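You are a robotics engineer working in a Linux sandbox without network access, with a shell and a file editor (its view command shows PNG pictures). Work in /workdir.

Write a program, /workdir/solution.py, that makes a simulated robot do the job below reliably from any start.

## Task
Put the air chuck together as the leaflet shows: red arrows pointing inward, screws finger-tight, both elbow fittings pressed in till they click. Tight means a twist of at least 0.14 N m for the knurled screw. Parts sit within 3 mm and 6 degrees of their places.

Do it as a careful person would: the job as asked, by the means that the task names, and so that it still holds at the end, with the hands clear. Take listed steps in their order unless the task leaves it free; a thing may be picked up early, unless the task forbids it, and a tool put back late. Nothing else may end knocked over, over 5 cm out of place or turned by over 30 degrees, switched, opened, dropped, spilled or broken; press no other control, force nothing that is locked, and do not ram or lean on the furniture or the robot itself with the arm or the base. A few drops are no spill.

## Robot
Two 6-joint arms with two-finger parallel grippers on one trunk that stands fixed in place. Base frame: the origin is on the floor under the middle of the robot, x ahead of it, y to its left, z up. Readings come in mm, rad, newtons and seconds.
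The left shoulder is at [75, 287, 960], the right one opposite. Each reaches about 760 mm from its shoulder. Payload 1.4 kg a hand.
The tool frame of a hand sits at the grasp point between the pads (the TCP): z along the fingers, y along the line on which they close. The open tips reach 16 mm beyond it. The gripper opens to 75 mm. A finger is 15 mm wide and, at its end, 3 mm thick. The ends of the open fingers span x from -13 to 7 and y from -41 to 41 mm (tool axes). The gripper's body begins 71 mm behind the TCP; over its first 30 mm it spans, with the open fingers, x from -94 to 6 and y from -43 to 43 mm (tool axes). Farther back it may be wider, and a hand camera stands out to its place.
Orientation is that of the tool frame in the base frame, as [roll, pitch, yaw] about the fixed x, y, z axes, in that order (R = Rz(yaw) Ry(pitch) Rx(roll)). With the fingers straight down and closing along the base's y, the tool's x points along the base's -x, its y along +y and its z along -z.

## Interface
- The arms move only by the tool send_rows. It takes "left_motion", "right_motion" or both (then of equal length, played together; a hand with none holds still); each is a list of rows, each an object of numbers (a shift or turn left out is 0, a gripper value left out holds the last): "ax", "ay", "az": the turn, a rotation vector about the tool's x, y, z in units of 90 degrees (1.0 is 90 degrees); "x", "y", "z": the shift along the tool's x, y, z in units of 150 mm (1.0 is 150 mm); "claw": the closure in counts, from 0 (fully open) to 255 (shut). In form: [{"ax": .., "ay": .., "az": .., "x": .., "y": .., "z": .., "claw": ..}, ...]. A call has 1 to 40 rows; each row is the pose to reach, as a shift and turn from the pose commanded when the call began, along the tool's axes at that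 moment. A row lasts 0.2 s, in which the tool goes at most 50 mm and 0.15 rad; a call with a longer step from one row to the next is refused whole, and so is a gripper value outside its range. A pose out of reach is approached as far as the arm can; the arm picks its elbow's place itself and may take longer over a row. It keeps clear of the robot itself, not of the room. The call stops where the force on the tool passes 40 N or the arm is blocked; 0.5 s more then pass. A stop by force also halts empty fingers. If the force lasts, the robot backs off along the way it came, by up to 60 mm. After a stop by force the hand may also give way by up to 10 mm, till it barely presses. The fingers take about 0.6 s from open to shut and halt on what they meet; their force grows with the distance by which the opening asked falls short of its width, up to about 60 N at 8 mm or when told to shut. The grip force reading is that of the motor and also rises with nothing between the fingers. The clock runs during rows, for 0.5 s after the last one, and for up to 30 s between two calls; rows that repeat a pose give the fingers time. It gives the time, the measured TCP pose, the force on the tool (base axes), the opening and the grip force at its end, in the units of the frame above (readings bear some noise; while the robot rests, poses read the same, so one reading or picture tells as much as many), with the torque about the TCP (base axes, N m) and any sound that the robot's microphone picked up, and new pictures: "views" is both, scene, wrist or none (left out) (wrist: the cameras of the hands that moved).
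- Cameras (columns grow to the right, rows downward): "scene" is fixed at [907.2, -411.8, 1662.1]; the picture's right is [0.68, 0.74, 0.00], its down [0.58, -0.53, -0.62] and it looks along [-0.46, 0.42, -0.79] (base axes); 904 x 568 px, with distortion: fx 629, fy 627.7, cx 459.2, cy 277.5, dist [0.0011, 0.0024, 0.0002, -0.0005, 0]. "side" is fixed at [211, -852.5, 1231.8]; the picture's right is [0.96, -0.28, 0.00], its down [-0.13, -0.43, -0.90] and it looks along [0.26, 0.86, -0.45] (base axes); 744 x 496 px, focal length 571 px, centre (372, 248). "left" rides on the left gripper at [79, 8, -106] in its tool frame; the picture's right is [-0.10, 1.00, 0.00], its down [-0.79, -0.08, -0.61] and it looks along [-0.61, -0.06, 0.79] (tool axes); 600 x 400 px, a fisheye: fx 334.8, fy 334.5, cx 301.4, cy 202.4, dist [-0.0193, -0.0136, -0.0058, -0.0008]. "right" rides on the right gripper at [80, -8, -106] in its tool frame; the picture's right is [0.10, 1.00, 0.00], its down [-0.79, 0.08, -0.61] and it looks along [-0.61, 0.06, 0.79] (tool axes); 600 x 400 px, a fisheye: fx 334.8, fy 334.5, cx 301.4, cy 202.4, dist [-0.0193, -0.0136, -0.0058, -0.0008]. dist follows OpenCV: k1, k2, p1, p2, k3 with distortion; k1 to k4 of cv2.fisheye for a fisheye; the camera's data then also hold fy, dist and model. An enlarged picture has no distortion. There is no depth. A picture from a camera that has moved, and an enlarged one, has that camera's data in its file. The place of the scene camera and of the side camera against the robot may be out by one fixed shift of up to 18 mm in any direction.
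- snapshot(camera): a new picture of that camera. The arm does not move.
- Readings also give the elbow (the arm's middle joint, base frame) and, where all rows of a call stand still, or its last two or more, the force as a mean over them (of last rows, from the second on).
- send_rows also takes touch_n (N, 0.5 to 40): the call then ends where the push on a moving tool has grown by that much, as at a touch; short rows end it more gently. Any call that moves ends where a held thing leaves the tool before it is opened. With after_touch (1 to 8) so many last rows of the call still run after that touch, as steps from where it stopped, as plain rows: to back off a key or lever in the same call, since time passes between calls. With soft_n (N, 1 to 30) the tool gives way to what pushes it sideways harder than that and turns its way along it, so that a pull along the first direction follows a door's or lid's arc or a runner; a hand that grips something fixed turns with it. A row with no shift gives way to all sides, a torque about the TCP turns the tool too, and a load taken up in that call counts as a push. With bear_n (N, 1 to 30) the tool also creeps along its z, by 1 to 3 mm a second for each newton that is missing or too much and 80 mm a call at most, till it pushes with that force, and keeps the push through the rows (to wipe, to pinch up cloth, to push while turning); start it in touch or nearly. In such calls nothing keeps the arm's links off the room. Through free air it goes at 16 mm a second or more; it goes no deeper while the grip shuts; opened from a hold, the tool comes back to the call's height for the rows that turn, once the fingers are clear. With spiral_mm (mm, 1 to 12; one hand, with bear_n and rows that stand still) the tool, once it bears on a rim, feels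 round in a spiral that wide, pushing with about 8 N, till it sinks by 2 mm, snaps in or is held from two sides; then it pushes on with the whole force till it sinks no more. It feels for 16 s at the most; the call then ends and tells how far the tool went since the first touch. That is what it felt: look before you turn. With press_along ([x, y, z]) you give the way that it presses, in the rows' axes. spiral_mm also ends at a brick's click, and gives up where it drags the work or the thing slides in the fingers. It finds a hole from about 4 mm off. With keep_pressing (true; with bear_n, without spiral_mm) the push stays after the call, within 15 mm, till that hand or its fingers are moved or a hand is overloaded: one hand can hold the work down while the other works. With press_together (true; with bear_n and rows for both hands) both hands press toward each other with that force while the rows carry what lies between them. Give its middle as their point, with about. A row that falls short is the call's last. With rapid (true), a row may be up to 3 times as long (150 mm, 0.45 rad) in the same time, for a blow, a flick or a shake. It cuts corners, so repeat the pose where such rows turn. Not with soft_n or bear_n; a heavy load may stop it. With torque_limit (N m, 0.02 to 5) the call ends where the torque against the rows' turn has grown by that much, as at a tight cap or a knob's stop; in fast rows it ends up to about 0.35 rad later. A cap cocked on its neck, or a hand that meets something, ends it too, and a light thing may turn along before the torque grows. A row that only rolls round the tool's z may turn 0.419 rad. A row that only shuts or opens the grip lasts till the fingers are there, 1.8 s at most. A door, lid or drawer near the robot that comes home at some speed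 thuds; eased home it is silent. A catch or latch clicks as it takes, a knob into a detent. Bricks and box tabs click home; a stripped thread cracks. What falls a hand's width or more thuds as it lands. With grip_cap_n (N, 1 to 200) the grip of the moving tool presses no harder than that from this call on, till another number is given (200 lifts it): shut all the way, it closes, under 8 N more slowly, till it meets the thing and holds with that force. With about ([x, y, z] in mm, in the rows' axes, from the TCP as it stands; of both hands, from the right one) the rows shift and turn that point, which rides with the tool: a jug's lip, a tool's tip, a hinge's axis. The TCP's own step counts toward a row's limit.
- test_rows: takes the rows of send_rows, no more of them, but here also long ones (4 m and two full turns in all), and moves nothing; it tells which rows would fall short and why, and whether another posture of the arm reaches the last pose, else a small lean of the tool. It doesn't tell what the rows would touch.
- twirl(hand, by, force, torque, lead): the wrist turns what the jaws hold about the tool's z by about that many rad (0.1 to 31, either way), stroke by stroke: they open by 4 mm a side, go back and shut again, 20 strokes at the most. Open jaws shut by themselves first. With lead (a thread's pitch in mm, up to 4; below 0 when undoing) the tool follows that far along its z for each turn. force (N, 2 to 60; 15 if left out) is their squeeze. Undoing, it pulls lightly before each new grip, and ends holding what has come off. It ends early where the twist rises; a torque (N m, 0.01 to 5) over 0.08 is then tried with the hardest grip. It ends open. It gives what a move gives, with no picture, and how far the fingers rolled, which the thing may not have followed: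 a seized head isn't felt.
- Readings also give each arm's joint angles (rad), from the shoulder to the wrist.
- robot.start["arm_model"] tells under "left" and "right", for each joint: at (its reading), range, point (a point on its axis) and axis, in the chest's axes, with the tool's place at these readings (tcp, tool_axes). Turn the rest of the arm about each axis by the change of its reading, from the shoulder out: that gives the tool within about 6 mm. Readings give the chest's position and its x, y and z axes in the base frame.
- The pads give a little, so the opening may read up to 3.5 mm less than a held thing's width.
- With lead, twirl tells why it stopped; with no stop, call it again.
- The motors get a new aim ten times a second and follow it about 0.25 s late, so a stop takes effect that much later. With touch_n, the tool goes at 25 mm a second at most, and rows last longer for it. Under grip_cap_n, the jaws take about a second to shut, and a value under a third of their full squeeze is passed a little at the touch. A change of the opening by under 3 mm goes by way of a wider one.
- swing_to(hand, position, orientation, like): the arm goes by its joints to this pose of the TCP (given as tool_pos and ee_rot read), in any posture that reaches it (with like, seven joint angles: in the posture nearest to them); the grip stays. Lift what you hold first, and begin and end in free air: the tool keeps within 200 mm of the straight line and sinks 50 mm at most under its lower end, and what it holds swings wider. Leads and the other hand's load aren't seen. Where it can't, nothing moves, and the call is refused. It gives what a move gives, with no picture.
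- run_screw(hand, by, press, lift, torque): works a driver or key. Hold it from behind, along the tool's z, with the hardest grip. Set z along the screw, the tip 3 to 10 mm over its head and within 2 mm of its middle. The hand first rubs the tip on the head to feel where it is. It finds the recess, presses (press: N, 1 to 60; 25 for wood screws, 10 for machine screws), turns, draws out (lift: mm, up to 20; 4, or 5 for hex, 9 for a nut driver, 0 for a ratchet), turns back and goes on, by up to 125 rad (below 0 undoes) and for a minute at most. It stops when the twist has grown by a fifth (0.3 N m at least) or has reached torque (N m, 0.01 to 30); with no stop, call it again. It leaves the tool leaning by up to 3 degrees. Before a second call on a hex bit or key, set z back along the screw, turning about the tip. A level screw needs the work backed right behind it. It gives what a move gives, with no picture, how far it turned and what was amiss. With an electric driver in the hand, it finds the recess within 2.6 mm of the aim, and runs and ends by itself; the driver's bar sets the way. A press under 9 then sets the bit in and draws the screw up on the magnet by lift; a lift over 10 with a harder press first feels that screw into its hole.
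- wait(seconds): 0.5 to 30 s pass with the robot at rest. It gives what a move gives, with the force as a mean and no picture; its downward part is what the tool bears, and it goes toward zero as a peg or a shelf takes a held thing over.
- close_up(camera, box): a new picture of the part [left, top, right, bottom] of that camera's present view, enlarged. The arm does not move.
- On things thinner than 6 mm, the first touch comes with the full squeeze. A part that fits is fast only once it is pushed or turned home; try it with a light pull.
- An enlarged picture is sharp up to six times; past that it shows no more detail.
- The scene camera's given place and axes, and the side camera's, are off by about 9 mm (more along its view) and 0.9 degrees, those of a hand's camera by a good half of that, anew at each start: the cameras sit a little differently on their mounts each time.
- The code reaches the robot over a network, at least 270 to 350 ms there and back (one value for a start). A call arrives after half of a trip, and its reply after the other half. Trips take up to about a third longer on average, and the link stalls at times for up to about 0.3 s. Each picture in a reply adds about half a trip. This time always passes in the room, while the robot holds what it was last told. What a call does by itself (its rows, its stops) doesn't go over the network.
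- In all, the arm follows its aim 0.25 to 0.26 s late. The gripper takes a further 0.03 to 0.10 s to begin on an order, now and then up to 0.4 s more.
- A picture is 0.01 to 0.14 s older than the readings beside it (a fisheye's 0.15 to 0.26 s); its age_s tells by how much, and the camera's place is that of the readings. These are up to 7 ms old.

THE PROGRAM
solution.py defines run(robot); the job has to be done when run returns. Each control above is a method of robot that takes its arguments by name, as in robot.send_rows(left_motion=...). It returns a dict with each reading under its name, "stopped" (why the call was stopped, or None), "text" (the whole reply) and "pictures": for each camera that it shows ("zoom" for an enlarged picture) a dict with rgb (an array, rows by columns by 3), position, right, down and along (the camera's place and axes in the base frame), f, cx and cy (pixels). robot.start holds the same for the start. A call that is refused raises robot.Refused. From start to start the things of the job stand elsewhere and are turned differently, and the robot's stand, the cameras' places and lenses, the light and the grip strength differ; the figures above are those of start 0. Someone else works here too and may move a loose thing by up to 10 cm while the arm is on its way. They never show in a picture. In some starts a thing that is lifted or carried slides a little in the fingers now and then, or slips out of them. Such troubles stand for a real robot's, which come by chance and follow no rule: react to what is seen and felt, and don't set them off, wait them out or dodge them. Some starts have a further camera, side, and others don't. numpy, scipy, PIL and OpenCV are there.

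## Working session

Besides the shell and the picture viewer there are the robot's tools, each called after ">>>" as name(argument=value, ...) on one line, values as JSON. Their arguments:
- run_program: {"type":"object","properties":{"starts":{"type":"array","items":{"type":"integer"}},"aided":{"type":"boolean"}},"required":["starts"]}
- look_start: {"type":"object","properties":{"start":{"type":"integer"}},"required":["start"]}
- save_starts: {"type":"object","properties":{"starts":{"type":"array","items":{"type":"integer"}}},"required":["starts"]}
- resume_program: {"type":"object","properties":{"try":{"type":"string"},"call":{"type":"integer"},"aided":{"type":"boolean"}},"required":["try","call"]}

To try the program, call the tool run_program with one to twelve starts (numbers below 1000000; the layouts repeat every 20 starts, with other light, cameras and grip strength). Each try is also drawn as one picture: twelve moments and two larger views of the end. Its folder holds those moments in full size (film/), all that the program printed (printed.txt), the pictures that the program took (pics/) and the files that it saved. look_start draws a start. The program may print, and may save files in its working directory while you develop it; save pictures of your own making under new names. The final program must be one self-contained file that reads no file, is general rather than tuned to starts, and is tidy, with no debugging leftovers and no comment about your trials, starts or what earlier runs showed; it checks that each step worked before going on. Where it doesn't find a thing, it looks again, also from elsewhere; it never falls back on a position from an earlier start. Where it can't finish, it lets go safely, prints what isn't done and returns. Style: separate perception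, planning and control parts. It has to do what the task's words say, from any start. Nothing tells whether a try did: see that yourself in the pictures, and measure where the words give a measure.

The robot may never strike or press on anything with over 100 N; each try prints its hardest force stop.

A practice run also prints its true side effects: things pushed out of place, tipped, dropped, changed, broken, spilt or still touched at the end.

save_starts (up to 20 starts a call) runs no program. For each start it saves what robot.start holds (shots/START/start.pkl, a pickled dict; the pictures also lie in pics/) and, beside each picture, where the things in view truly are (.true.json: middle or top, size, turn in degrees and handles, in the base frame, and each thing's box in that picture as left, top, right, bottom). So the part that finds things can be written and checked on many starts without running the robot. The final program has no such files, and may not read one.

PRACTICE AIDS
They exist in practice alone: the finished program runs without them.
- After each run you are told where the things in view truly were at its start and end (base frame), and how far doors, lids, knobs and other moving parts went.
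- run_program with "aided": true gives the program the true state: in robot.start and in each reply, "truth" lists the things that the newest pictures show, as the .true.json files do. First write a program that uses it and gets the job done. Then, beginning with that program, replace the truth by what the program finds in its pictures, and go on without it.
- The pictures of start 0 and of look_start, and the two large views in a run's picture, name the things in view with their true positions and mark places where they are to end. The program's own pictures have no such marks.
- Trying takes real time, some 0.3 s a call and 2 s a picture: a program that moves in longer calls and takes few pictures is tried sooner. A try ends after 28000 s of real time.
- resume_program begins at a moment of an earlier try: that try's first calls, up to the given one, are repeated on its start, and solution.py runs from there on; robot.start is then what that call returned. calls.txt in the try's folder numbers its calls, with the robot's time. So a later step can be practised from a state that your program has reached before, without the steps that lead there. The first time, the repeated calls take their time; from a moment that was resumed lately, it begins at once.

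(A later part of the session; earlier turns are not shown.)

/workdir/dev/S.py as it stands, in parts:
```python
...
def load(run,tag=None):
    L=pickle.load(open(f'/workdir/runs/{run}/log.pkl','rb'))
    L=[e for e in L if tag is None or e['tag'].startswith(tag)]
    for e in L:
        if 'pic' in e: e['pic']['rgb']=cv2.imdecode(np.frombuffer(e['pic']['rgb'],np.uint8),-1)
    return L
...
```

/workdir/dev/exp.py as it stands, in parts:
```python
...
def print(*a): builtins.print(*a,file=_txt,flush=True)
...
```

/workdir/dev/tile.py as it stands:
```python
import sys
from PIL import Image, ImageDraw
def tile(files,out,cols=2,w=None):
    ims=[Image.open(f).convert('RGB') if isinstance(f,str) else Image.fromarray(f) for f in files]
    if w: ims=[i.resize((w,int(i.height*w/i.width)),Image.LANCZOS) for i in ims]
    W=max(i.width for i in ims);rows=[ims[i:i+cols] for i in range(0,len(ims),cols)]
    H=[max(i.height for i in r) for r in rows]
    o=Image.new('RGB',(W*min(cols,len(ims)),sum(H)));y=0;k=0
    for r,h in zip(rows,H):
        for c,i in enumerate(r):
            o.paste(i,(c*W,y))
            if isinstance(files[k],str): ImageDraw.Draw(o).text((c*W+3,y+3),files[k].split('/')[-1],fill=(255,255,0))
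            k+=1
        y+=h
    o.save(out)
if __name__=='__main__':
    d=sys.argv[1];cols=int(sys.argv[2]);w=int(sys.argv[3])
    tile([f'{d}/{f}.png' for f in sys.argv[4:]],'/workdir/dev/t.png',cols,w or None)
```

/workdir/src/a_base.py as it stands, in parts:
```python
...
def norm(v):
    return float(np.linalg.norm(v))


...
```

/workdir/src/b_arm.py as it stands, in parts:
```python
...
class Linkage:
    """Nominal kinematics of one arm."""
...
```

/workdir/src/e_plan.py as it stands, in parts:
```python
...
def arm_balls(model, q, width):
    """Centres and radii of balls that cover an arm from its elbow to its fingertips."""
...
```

View /workdir/dev/t.png

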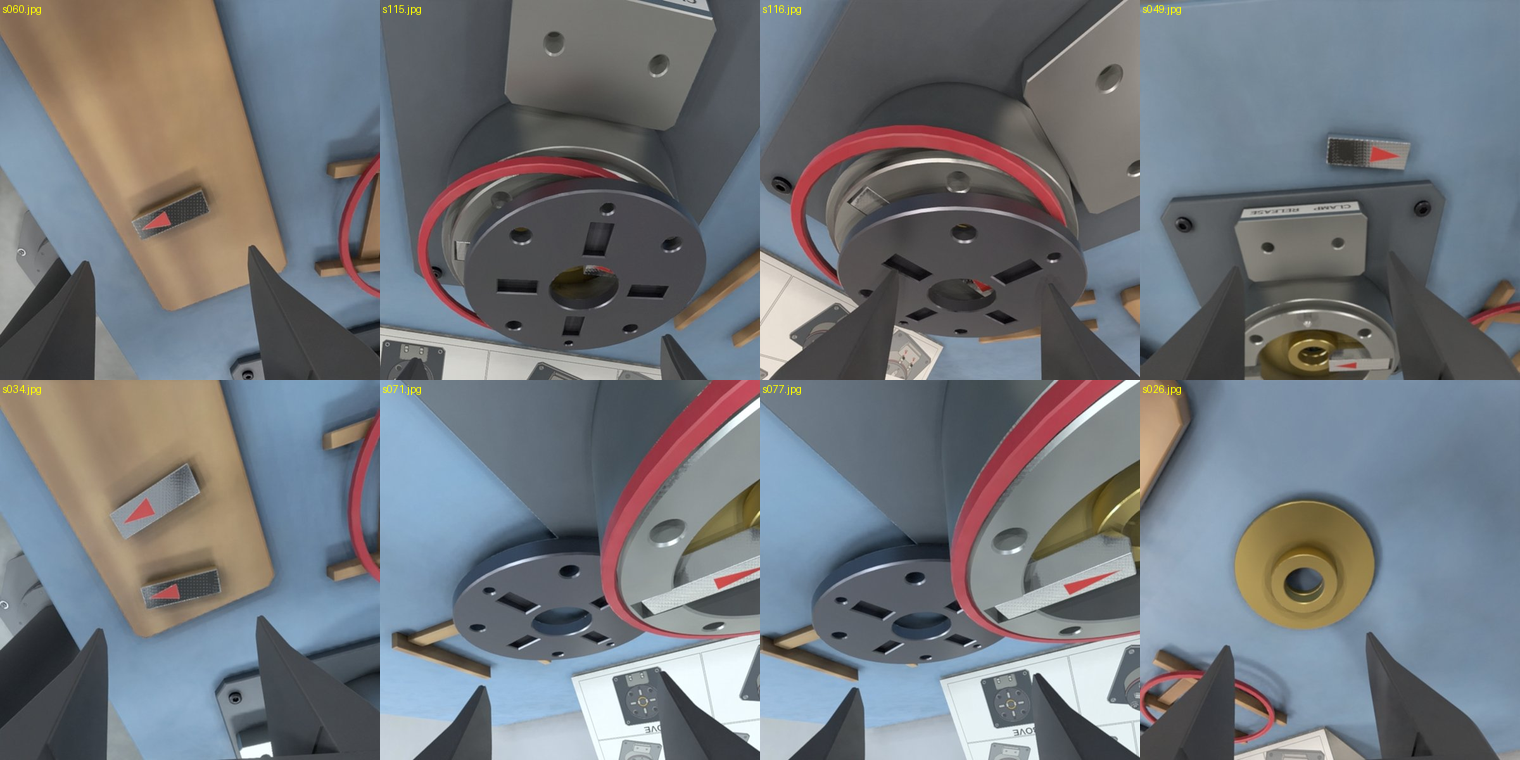

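```bash
cd /workdir; KEEP=zzz N=16 W=150 dev/L 023_start110 "\[99[5-9] " "trim"; N=50 W=120 dev/L 023_start111 "=== SEAT 4" "survey|register|trim|look|grasp" | sed -n '1,/SEAT 6/p' | tail -42
```

```text
995 TEXT ['right hand out of reach, approached as far as the arm can: row 20 (row 20: the arm would meet the other arm; short by 8.0 mm and 0.035 rad)
995 swayed [-7.62 2.9 51.16] [3.44 1.41 -3.03]
997 TEXT ['right hand out of reach, approached as far as the arm can: row 1 (row 1: the arm is stretched; short by 24.0 mm and 0.035 rad)']
997 follow right err [0.74 101.77 -536.89 433.93 0.27 1.77] way [0.94 1. 1. -1. 0.81 0.85] run [-0.06 11. 536.32 -434.82 -0.09 -0.14]
998 register right share 0.93 95 corr [0.88 0.29 1.12] [0.08 0.09 0.04]
999 register left share 0.93 171 corr [-0.1 -0.47 0.01] [0.05 0.02 0.02]
999 measure share 0.89 120 change [0.08 -0.16 0.24 0.8 0.18 -0.01]
999 shot 140 measure
999 shot 141 measure
1000 TEXT ['right hand out of reach, approached as far as the arm can: row 1 (row 1: the arm is stretched; short by 34.0 mm and 0.017 rad)']
1000 follow right err [24.16 -53.56 -228.92 162.26 58.63 66.99] way [-1. -1. 1. -1. -1. -1.] run [-23.98 -93.45 236.69 -249.65 -58.62 -66.95]
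1000 approach off [-0.63 -8.74] turn [-4.79 7.05 3.52] height 104.4
1001 TEXT ['right hand out of reach, approached as far as the arm can: row 1 (row 1: the arm is stretched; short by 20.0 mm and 0.017 rad)']
1001 follow right err [29.15 -94.03 -250.22 183.88 65.87 72.46] way [-1. -1. 1. -1. -1. -1.] run [-24.2 -91.72 228.93 -252.44 -58.75 -67. ]
1001 approach off [-2.28 -12.51] turn [-6.25 8.91 3.72] height 133.5
1002 TEXT ["right hand out of reach, approached as far as the arm can: row 2 (row 2: the arm can't take that pose from this posture; short by 36.0 mm 
214 set down [0.54 -1.35 4.03 -0.19 -0.08 0.11]
218 PLAN slide right True tilt 44 hd -0 90 [-12. 0. 6.] 16 spare 3.8 5.5
234 gripped 14.9
239 measure share 0.85 219 change [-1.84 0.12 0.29 -0.06 -0.02 0.22]
241 approach off [-0.8 0.13] turn [0.11 -0.04 -0.01] height 3.8
243 measure share 0.83 216 change [-0.14 -0.12 0.01 -0.44 0.15 0.02]
245 landed [1.12 -0.05 -2.59] [-0.23 0.31 0.14]
246 swayed [-1.86 0.57 -11.6 ] [0.18 0.95 -0.02]
247 bedded [-1.28 -0.57 0.98] [0.26 0.75 -0.19]
248 bedded [1.09 -0.65 0.44] [0.28 0.2 -0.29]
249 bedded [2.29 0.15 -1.03] [0.24 -0.08 0.22]
253 TEXT ['stopped in row 10 (right hand): force 40 N']
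253 FAILURE stopped in row 10 (right hand): force 40 N
255 TEXT ['stopped in row 8 (right hand): force 40 N']
255 GIVEUP 4 stopped in row 8 (right hand): force 40 N
255 CHECKPOINT done4 real 1221 cpu 127
255 === SEAT 5
255 PLAN slide left True tilt 48 hd 10 -90 [-12. 0. 6.] 16 spare 3.6 5.5
267 gripped 14.9
273 measure share 0.82 223 change [-1.31 0.04 0.11 0.76 0.49 0.12]
275 approach off [-4.44 1.32] turn [0.04 0.06 -0.07] height 0.0
277 approach off [-1.42 2.17] turn [0.62 -0.22 0.16] height 2.1
279 measure share 0.87 224 change [0.2 -0.08 0.03 -0.1 -0.32 -0.15]
284 landed [0.46 1.42 -1.17] [-0.49 -0.23 -0.1 ]
285 swayed [2.52 2.45 -1.05] [-0.19 -1.39 -0.43]
286 swayed [0.39 2.2 -1.62] [0.23 -3.01 -0.83]
287 swayed [2.39 -0.06 -2.65] [0.02 -3.99 -1.04]
288 bedded [3.55 0.87 7.68] [0.06 -6.43 -1.8 ]
289 bedded [3.22 0.5 6.49] [-0.05 -8.55 -2.4 ]
290 bedded [3.72 -0.11 4.49] [-0.06 -10.83 -2.96]
294 measure share 0.68 239 change [-4.66 -0.98 -4.41 -0.75 9.77 0.62]
296 approach off [-1.53 -3.01] turn [-1.25 -1.45 -0.5 ] height -11.4
298 approach off [-0.17 0.1 ] turn [-0.41 -0.69 -0.09] height -1.8
300 approach off [2.28 -0.42] turn [-0.34 -0.78 0.1 ] height -2.2
302 measure share 0.85 227 change [2.95 0.88 5.08 0.74 -10.62 -0.7 ]
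306 landed [0.91 1.41 3.94] [0.11 -9.35 -0.47]
307 swayed [-2.83 -0. -10.54] [-0.01 -8.61 0.02]
308 bedded [-0.01 0.15 1.57] [-0.5 -8.78 0.3 ]
309 bedded [0.34 0.35 1.28] [-0.7 -9.23 0.31]
315 INSPECT slide share 0.91 278 [0.22 -0.19 -0.91 0.39 -0.87 0.36]
315 CHECKPOINT done5 real 1465 cpu 145
315 === SEAT 6
```

```bash
cd /workdir; KEEP="shot" N=24 W=230 dev/L 023_start110 "=== SEAT 13" "register|look|grasp|survey" | tail -19; grep -h "would meet" runs/023_*/log.txt | wc -l;  grep -l "would meet" runs/023_*/log.txt; grep -c "out of reach" runs/023_*/log.txt; grep -h -B2 "INSPECT slide" runs/023_*/log.txt | grep INSPECT | cut -d' ' -f5- | sed -E 's/ +/ /g' | head -24;  for r in 100 101 105; do N=200 W=120 dev/L 023_start$r "=== SEAT 4" | sed -n '1,/SEAT 6/p' | grep -E "PLAN.*True|landed|swayed|bedded|INSPECT"; done
```

```text
974 follow right err [-5.69 12.89 -27.73 40.9 2.24 -1. ] way [-1. 1. 1. -1. -1. 1.] run [-2.08 39.27 52.36 -123.02 -10.26 5.07]
976 gripped 23.0
977 follow right err [-3.92 16.17 -22.82 25.37 -1.67 -0.14] way [-1. -1. -1. 1. -1. 1.] run [-1.2 -77.96 -32.46 110.13 -0.51 -0. ]
978 TEXT ['right hand out of reach, approached as far as the arm can: row 35 (row 35: the arm would meet the other arm; short by 10.0 mm and 0.0 rad)']
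979 follow right err [5.67 -34.77 -41.46 57.82 6.91 7.28] way [1. -1. 1. -1. 0.99 1. ] run [714.16 -23.81 177.31 -322.79 -0.01 2219.87]
979 watch from [481.48 178.59 980.73] -59.99999999999999 44.29999999999998
980 TEXT ['left hand out of reach, approached as far as the arm can: row 1 (row 1: the arm would meet the other arm; short by 6.0 mm and 0.035 rad)']
980 follow left err [-9.79 469.49 -628.3 340.67 -116.13 -303.59] way [1. -1. 1. -1. 1. 1.] run [9.79 -469.49 628.3 -340.67 116.13 303.59]
982 measure share 0.88 111 change [0.02 1.28 0.16 2.23 -0.54 0.57]
983 follow right err [1.38 5.34 -103.87 87.78 -15.95 4.72] way [-0.99 -1. 1. -1. -0.99 1. ] run [0.01 -26.65 121.43 -101.27 0.01 16.55]
983 approach off [5.15 -1.17] turn [-1.15 -0.02 -0.34] height 28.8
984 follow right err [0.55 -27.03 -45.89 48.75 -0.61 6.04] way [-0.99 -1. 1. -1. 1. -0.99] run [0.01 -10.44 103.87 -87.78 15.98 0.01]
984 approach off [2.83 1.28] turn [-1.2 1.19 0.22] height 34.2
985 follow right err [-0.86 -20.7 -39.01 43.13 2.91 5.91] way [-0.99 -1. 1. -1. 1. -0.99] run [0.01 -14.69 81.2 -66.32 0.61 0.01]
985 approach off [2. 2.63] turn [-0.79 0.96 0.41] height 28.7
987 measure share 0.91 112 change [0.01 -0.09 -0.09 -0.63 -0.16 -0. ]
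987 trim off [3.4 1.45]
988 nudge [0. 0. 0. -16.13 5.06 0. ] err [-0.72 -7.8 26.79 16.83 9.08 -1.22]
988 trim off [5.25 7.03]
12
runs/023_start102/log.txt
runs/023_start104/log.txt
runs/023_start110/log.txt
runs/023_start100/log.txt:0
runs/023_start101/log.txt:0
runs/023_start102/log.txt:2
runs/023_start103/log.txt:0
runs/023_start104/log.txt:1
runs/023_start105/log.txt:0
runs/023_start106/log.txt:0
runs/023_start107/log.txt:0
runs/023_start108/log.txt:0
runs/023_start109/log.txt:0
runs/023_start110/log.txt:16
runs/023_start111/log.txt:0
slide share 0.94 274 [ 0.42 -0.06 -0.74 0.83 -0.71 -0.38]
slide share 0.97 269 [ 0.07 0.33 -0.72 1.18 -0.62 0.3 ]
slide share 0.87 227 [-3.9 1.04 -0.24 -0.2 1.09 -2.7 ]
slide share 0.78 278 [-2.78 -0.16 -1.01 2.46 -0.82 2.18]
slide share 0.85 251 [ 0.71 -0.44 -1.7 -0.98 -1.89 -0.53]
slide share 0.90 207 [-0.32 -0.64 -0.65 0.72 -0.32 2.31]
slide share 0.91 295 [-1.85 0.33 -0.66 0.9 -0.83 0. ]
slide share 0.94 284 [ 0.99 0.16 -0.65 0.97 -2.33 0.84]
slide share 0.87 264 [-0.79 -0.72 -0.4 0.8 -0.6 2.28]
slide share 0.93 256 [ 0.44 0.06 -0.77 0.31 -0.7 -1.01]
slide share 0.92 216 [-2.56 -0.45 -0.79 1.08 -0.42 1.6 ]
slide share 0.94 206 [ 0.27 0.6 -0.84 0.07 -1.14 -2. ]
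slide share 0.89 264 [-2.16 -0.76 -0.35 0.34 -0.08 2.09]
slide share 0.89 272 [-0.01 -0.11 -0.84 0.1 -0.66 -0.64]
slide share 0.84 269 [-6.77 -1.11 -0.63 -0.16 -0.2 2.55]
slide share 0.95 227 [-2.51 -0.21 -0.82 -0.56 -0.78 0.06]
slide share 0.88 254 [-3.44 -0.77 -0.96 -1.03 -0.97 1.98]
slide share 0.94 273 [ 0.55 -0.05 -0.76 0.46 -0.74 -0.66]
slide share 0.85 270 [-3.18 -0.82 -0.06 0.78 0.16 2.07]
slide share 0.86 248 [ 0.61 0.52 -0.7 0.55 -1.3 -0.3 ]
slide share 0.87 269 [-4.25 -0.92 -0.89 -0.14 -0.85 2.65]
slide share 0.91 278 [ 0.22 -0.19 -0.91 0.39 -0.87 0.36]
195 PLAN slide left True tilt 40 hd -90 -89 [-12. 0. 6.] 16 spare 4.0 5.5
211 landed [-0.78 -1.87 6.15] [0.03 0.21 -0.12]
212 swayed [-0.91 -1.64 0.73] [-0.08 0.32 -0.12]
213 swayed [-0.79 -0.25 0.45] [-0.21 0.21 -0.31]
214 swayed [0.34 -2.8 0.82] [-0.79 0.37 -0.38]
226 landed [0.23 -0.53 -0.3 ] [0.68 -0.2 0.18]
227 swayed [0.7 -2.1 -0.94] [0.67 -0.14 0.37]
228 swayed [-0.27 -2.87 -1.04] [0.31 0.05 0.72]
229 swayed [-1.21 -3.19 -1.04] [-0.12 0.23 0.96]
241 landed [-1.2 0.32 -0.16] [0.8 -0. 0.04]
242 swayed [0.81 -0.01 -10.6 ] [1.09 -0.59 -0.03]
243 bedded [-0.24 -0.04 -0.88] [1.5 -0.6 0.14]
249 INSPECT slide share 0.94 274 [0.42 -0.06 -0.74 0.83 -0.71 -0.38]
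249 PLAN slide left True tilt 48 hd 5 -89 [-12. 0. 6.] 16 spare 3.6 5.5
278 landed [-0.2 -0.44 0.09] [-0.15 0.53 0.11]
279 swayed [-3.6 -0.72 -10.4 ] [-0.59 1.66 0.42]
280 bedded [-0.47 -0.36 -0.03] [-1.21 1.49 0.71]
286 INSPECT slide share 0.97 269 [0.07 0.33 -0.72 1.18 -0.62 0.3 ]
174 PLAN slide right True tilt 48 hd -0 90 [-12. 0. 6.] 16 spare 3.6 5.5
190 landed [0.24 -1.39 -0.77] [0.18 0.34 -0.1 ]
191 swayed [3.39 -1.38 -0.1 ] [-0.09 -0.87 0.15]
192 swayed [2.25 -1.31 -0.64] [-0.54 -2.08 0.71]
193 swayed [0.93 -0.55 -1.89] [-0.67 -2.92 1.19]
209 landed [1.07 0.8 2.55] [0.31 -0.48 -0.02]
210 swayed [0.64 2.62 -0.67] [0.91 -0.59 0.26]
211 swayed [-4.88 0.45 -8.71] [1.18 0.97 0.12]
212 bedded [-4.06 0.78 -0.61] [1.87 1.59 -0.19]
213 bedded [-3.45 0.73 0.35] [1.85 1.98 -0.48]
214 bedded [-3.46 0.75 -0.02] [2.02 2.3 -0.69]
220 INSPECT slide share 0.87 227 [-3.9 1.04 -0.24 -0.2 1.09 -2.7 ]
220 PLAN slide left True tilt 48 hd 10 -90 [-12. 0. 6.] 16 spare 3.6 5.5
242 landed [0.01 -1.03 0.3 ] [-0.18 -0.61 0.07]
243 swayed [-0.84 -0.49 -0.45] [-0.21 -0.43 0.21]
244 swayed [-5.83 0.67 -11.89] [-0.7 0.7 0.77]
245 bedded [-4.78 -2.82 -0.96] [-1.41 1.7 0.9 ]
246 bedded [-4.08 -1.66 -0.41] [-1.01 1.8 1. ]
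247 bedded [-4.15 -2.13 -0.78] [-0.98 2.35 1.13]
255 INSPECT slide share 0.78 278 [-2.78 -0.16 -1.01 2.46 -0.82 2.18]
186 PLAN slide left True tilt 40 hd -90 -90 [-12. 0. 6.] 16 spare 4.0 5.5
206 landed [0.04 -3.26 -0.13] [0.25 0.07 -0.16]
207 swayed [-0.4 -1.98 -0.44] [-0.29 0.32 -0.03]
208 swayed [-1.69 -1.33 -0.13] [-0.59 0.44 -0.18]
209 swayed [-1.49 -3.8 -0.04] [-1.62 0.94 -0.28]
220 landed [-1.46 -1.32 4.5 ] [-0.35 -0.14 -0.17]
221 swayed [1.5 -1. -9.91] [-0.36 -0.43 -0.33]
222 bedded [-0.39 -0.76 0.68] [-0.48 -0.3 -0.09]
228 INSPECT slide share 0.93 256 [0.44 0.06 -0.77 0.31 -0.7 -1.01]
228 PLAN slide left True tilt 48 hd 3 -90 [-12. 0. 6.] 16 spare 3.6 5.5
252 landed [-2.58 -1.09 -4.27] [-0.82 1.4 0.67]
253 swayed [-3.01 -1.87 -11.22] [-1.52 2.21 1.01]
254 bedded [-1.32 0. 1.35] [-1.81 2.29 1.02]
255 bedded [-1.15 -0.81 0.11] [-2.08 2.29 1. ]
256 bedded [-0.76 0.05 -0.23] [-2.01 2.27 0.86]
262 INSPECT slide share 0.92 216 [-2.56 -0.45 -0.79 1.08 -0.42 1.6 ]
```

```bash
cd /workdir; grep -h -B3 -A2 "out of reach" runs/023_start10{2,4}/log.txt | sed -E 's/ +/ /g' | cut -c1-260; grep -rn "out of reach" --include=*.py --include=*.txt --include=*.md . | grep -v "runs/023\|solution.py" | cut -c1-420 | head -5
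```

```text
[406 1198] measure share 0.67 364 change [ 5.25 -0.46 1.52 1.1 0.67 -3.23]
[406 1198] shot 92 measure
[406 1198] shot 93 measure
[407 1201] TEXT ['left hand out of reach, approached as far as the arm can: row 1 (row 1: the arm would meet the other arm; short by 3.0 mm and 0.017 rad)']
[407 1201] follow left err [ 0.44 -3.89 22.74 -21.13 0.34 -1.42] way [ 0.98 1. -1. 1. -1. -1. ] run [ -0.02 2.15 -29.4 26.77 0. -0.32]
[408 1204] follow left err [ 2.64 -20.37 19.55 -46.35 -2.9 -0.13] way [-0.99 -1. -1. 1. -1. 1. ] run [ 0.01 -5.43 -208.78 116.38 -10.81 47.37]
[408 1204] approach off [-1.89 4.8 ] turn [0.33 0.15 0.22] height -4.2
[409 1205] TEXT ['left hand out of reach, approached as far as the arm can: row 2 (row 2: the arm would meet the other arm; short by 4.0 mm and 0.017 rad)']
[409 1205] follow left err [ 3.5 -79.32 27.33 -54.09 -1.43 2.36] way [ 0.1 -1. -1. 1. -1. 0.86] run [ -0.04 -3.8 -19.55 46.35 0. -0.14]
[410 1208] follow left err [ -0.06 -80.98 64.83 -56.34 7.18 1.72] way [-1. 1. -1. 1. 1. -1.] run [ -7.25 27.61 -27.33 54.09 4.86 -2.1 ]
--
[960 2924] gripped 23.0
[961 2926] TEXT ['stops so far: 1, the hardest at 40 N']
[961 2926] follow right err [-0.95 5.17 3.28 -8.23 -2.25 0.24] way [-0.57 -1. -1. 1. -0.99 -1. ] run [ -0.05 -76.89 -32.07 107.27 -0. 0. ]
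[962 2935] TEXT ['right hand out of reach, approached as far as the arm can: row 34 (row 34: the arm would meet the other arm; short by 9.0 mm and 0.017 rad)', 'stops so far: 1, the hardest at 40 N']
[962 2935] follow right err [ 2.84 2.15 -24.18 18.88 2.73 -1.81] way [ 1. 1. 1. -1. 0.99 1. ] run [ 732.8 3.73 109.85 -280.95 -0.01 2121.57]
[962 2935] watch from [476.55 180.49 950.44] -59.99999999999999 44.29999999999998
./src/f_hand.py:115:            if reply['stopped'] or 'out of reach' in reply:
./src/b_arm.py:75:    """How far the nearest joint is from its limit (rad); below zero is out of reach."""
./NOTES.md:7:Start cmd pose == start reading. After a fall-short (out of reach) the commanded pose is reset -> avoid. Joint dead bands (mrad): j1 5, j2 20, j3 10, j4 8, j5 11, j6 8, stick-slip.
./runs/016_start2/log.txt:15:[49 149] TEXT ['left hand out of reach, approached as far as the arm can: row 18 (row 18: the arm would meet the other arm; short by 7.0 mm and 0.052 rad)'] [] None
./runs/003_start0/printed.txt:12:left hand out of reach, approached as far as the arm can: row 7 (row 7: joint 4 at its end (1 is at the shoulder); short by 10.0 mm and 0.017 rad)
```

```bash
cd /workdir/dev; cat > a3.py <<'E'
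from S import *
import re
class M:
    def __init__(s,side): s.linkage=Linkage(side);s.values=np.zeros(24)
Ms={k:M(k) for k in('left','right')}
allg=[]
for r in range(100,112):
    Tr=pickle.load(open(f'/workdir/runs/023_start{r}/trace.pkl','rb'))
    L=open(f'/workdir/runs/023_start{r}/log.txt').read().splitlines()
    k=0;q={};flag=False;first=True
    for l in L:
        if 'would meet' in l: flag=True
        if ' follow ' in l:
            t=Tr[k];k+=1;q[t['side']]=t['q']
            if len(q)==2:
                a,b=arm_balls(Ms['left'],q['left'],75),arm_balls(Ms['right'],q['right'],75)
                D=np.linalg.norm(a[0][:,None]-b[0],axis=2)-a[1][:,None]-b[1];i,j=np.unravel_index(D.argmin(),D.shape)
                if flag and first: print(r,l[:12],'MEET gap %.0f'%D.min(),i,j,q['left'],q['right']);first=False
                elif first: allg.append((round(D.min()),int(i),int(j)))
            flag=False
import collections
print(sorted(collections.Counter(g for g in allg if g[0]<45).items())[:60])
E
python a3.py
```

```text
102 [407 1201]   MEET gap 10 10 4 [ 0.64  1.14  0.64  1.37  1.61 -1.66] [ 0.33  0.39  1.53  0.72  1.21 -0.64]
104 [962 2935]   MEET gap 9 1 4 [ 0.12  0.76  0.99  1.    0.86 -1.09] [0.68 1.08 0.77 0.7  1.98 0.55]
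110 [979 2966]   MEET gap 6 3 4 [ 0.13  0.76  0.97  1.07  0.87 -1.01] [0.7  1.09 0.65 0.81 2.03 0.5 ]
[((6, 3, 4), 1), ((7, 1, 8), 2), ((7, 3, 4), 1), ((9, 1, 8), 1), ((10, 6, 4), 1), ((11, 3, 4), 1), ((11, 10, 4), 1), ((13, 1, 4), 1), ((14, 5, 3), 1), ((16, 5, 2), 1), ((16, 5, 4), 1), ((16, 5, 5), 1), ((17, 5, 1), 1), ((17, 6, 4), 1), ((17, 13, 4), 1), ((18, 2, 4), 1), ((18, 3, 4), 1), ((18, 5, 2), 1), ((18, 6, 4), 1), ((19, 3, 4), 1), ((19, 5, 1), 1), ((19, 5, 4), 1), ((20, 5, 1), 2), ((20, 5, 2), 1), ((20, 5, 4), 1), ((20, 11, 4), 1), ((21, 3, 4), 3), ((21, 5, 0), 2), ((21, 5, 1), 1), ((21, 10, 4), 1), ((22, 1, 4), 1), ((22, 5, 1), 1), ((22, 5, 2), 1), ((22, 5, 3), 1), ((23, 5, 0), 1), ((23, 5, 2), 2), ((23, 10, 4), 1), ((24, 1, 4), 3), ((24, 1, 8), 1), ((24, 3, 4), 1), ((24, 5, 0), 1), ((24, 5, 2), 1), ((24, 5, 11), 2), ((24, 10, 4), 2), ((25, 1, 4), 2), ((25, 2, 4), 1), ((25, 3, 4), 1), ((25, 5, 0), 4), ((25, 5, 2), 1), ((25, 5, 10), 1), ((25, 10, 4), 1), ((26, 0, 4), 1), ((26, 2, 4), 1), ((26, 3, 4), 1), ((26, 5, 0), 3), ((26, 5, 2), 1), ((26, 5, 4), 1), ((27, 1, 4), 1), ((27, 1, 8), 1), ((27, 3, 4), 2)]
```

```bash
cd /workdir
cp -r src src_023; cat dev/ed.py dev/p1.py dev/build.py; grep -ho "heard[^]]*" runs/023_*/log.txt | cut -c1-40 | sort | uniq -c
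```

```text
def sub(f,*pairs):
    s=open('/workdir/src/'+f).read()
    for a,b in zip(pairs[::2],pairs[1::2]):
        assert s.count(a)==1,(f,a,s.count(a))
        s=s.replace(a,b)
    open('/workdir/src/'+f,'w').write(s)
def cut(f,a,b,new):
    s=open('/workdir/src/'+f).read();i=s.index(a);j=s.index(b,i+1) if b else len(s);open('/workdir/src/'+f,'w').write(s[:i]+new+s[j:])
from S import *
say=lambda *a,**k:print(*a,end=' ')
st=pickle.load(open('/workdir/shots/0/start.pkl','rb'))
M={s:ArmModel(s,inv(read_pose(st,s))@camera_pose(st['pictures'][s])) for s in('left','right')}
B=flat(564,1,804);body=[(Body(),B)]
G=dict(spring=[flat(*p,-49) for p in Body.POCKETS],piston=[flat(0,0,-29)],slide=[flat(0,41,-12,90),flat(0,-41,-12,-90)],ring=[flat(0,0,-6)],cover=[flat(0,0,0)],
 screw=[flat(*p,-7) for p in Body.SCREW_HOLES],block=[flat(0,0,0,a)@flat(42,0,5) for a in(0,90,180,270)],elbow=[flat(*p,-30) for p in Body.PORTS])
for start in map(int,sys.argv[1:]):
    tr=json.load(open(f'/workdir/shots/{start}/pics/000_scene.true.json'))['things'];loose=[]
    for t in tr:
        k=[k for k in KINDS if k.name==t['name'].split()[-1]]
        if k: loose.append(Thing(k[0],flat(*t['centre'][:2],t['foot_top_z'][0],t['yaw']+(90 if k[0] is COVER else 0))))
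    bl=[t for t in loose if t.kind is BLOCK]
    for i in(1.1,2.2): loose.append(Thing(ELBOW,shifted(bl[-1].T,(bl[-1].T-bl[-2].T)[:3,3]*i)))
    fitted=[]
    for k in(SPRING,PISTON,SLIDE,RING,COVER,SCREW,BLOCK,ELBOW):
        grips=all_grips(M,k,range(0,57,4))
        for g in G[k.name]:
            th=[t for t in loose if t.kind is k][0];loose.remove(th);T=th.T
            for leg in range(3):
                t0=time.time();near=[t.solid for t in loose]+body+fitted
                spots=[] if k in(SCREW,ELBOW) or k.big else [Place(k,flat(385,0,740,a),near+[level_solid(740),(Slab(110),flat(0,0,758))],30) for a in range(0,k.period or 1,15)]
                m=plan_route(grips,Place(k,T,near+[level_solid(max(T[2,3],758 if k is SCREW else 0))],30),Place(k,B@g,near,k.depth+(55 if k is SPRING else 14),True),spots,2)
                if not m: print(k.name,g[:2,3],'NONE');break
                gr=m.grip;print(k.name,g[:2,3].round(),gr.side,m.last,'tilt %.0f hd %.0f %.0f'%(180-tilt_of(gr.T),heading_of(m.start.T@gr.T),heading_of(m.end.T@gr.T)),gr.hold.point.round(),gr.hold.width,'spare %.1f %.1f'%(m.start.spare,m.end.spare),'room %.2f %.2f'%(gr.model.room(m.start.T@gr.T),gr.model.room(m.end.T@gr.T)),'%.1fs'%(time.time()-t0))
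                T=m.end.T
                if m.last: break
            if k is SCREW: t0=time.time();print('  strokes',plan_strokes(M,Hold((0,0,24),0,20),B@g,near),'%.1f'%(time.time()-t0))
            fitted.append((k.shape,B@g))
"""build.py [files] [cp=runs/X/cp_name.pkl] | final"""
import sys,glob,base64,zlib,pickle
src=''.join(open(f).read() for f in sorted(glob.glob('/workdir/src/*.py')));state={}
if sys.argv[1:]==['final']: src=''.join(l for l in src.splitlines(True) if not l.rstrip().endswith('#DBG'))
else:
    src+=open('/workdir/dev/h.py').read()
    for f in sys.argv[1:]:
        if f.startswith('cp='):
            raw=open(f[3:],'rb').read();state[f[3:]]=base64.b64encode(zlib.compress(raw)).decode();print(f,'resume at call',pickle.loads(raw)['calls'])
        else: src+='\n'+open(f).read()
    src+='\nSTATE=%r\n'%state
open('/workdir/solution.py','w').write(src);compile(src,'solution.py','exec');print(len(src.splitlines()),'lines')
     12 heard: snap'
      4 heard: snap', 'stops so far: 1, the hard
      2 heard: snap', 'stops so far: 14, the har
      2 heard: snap', 'stops so far: 2, the hard
```

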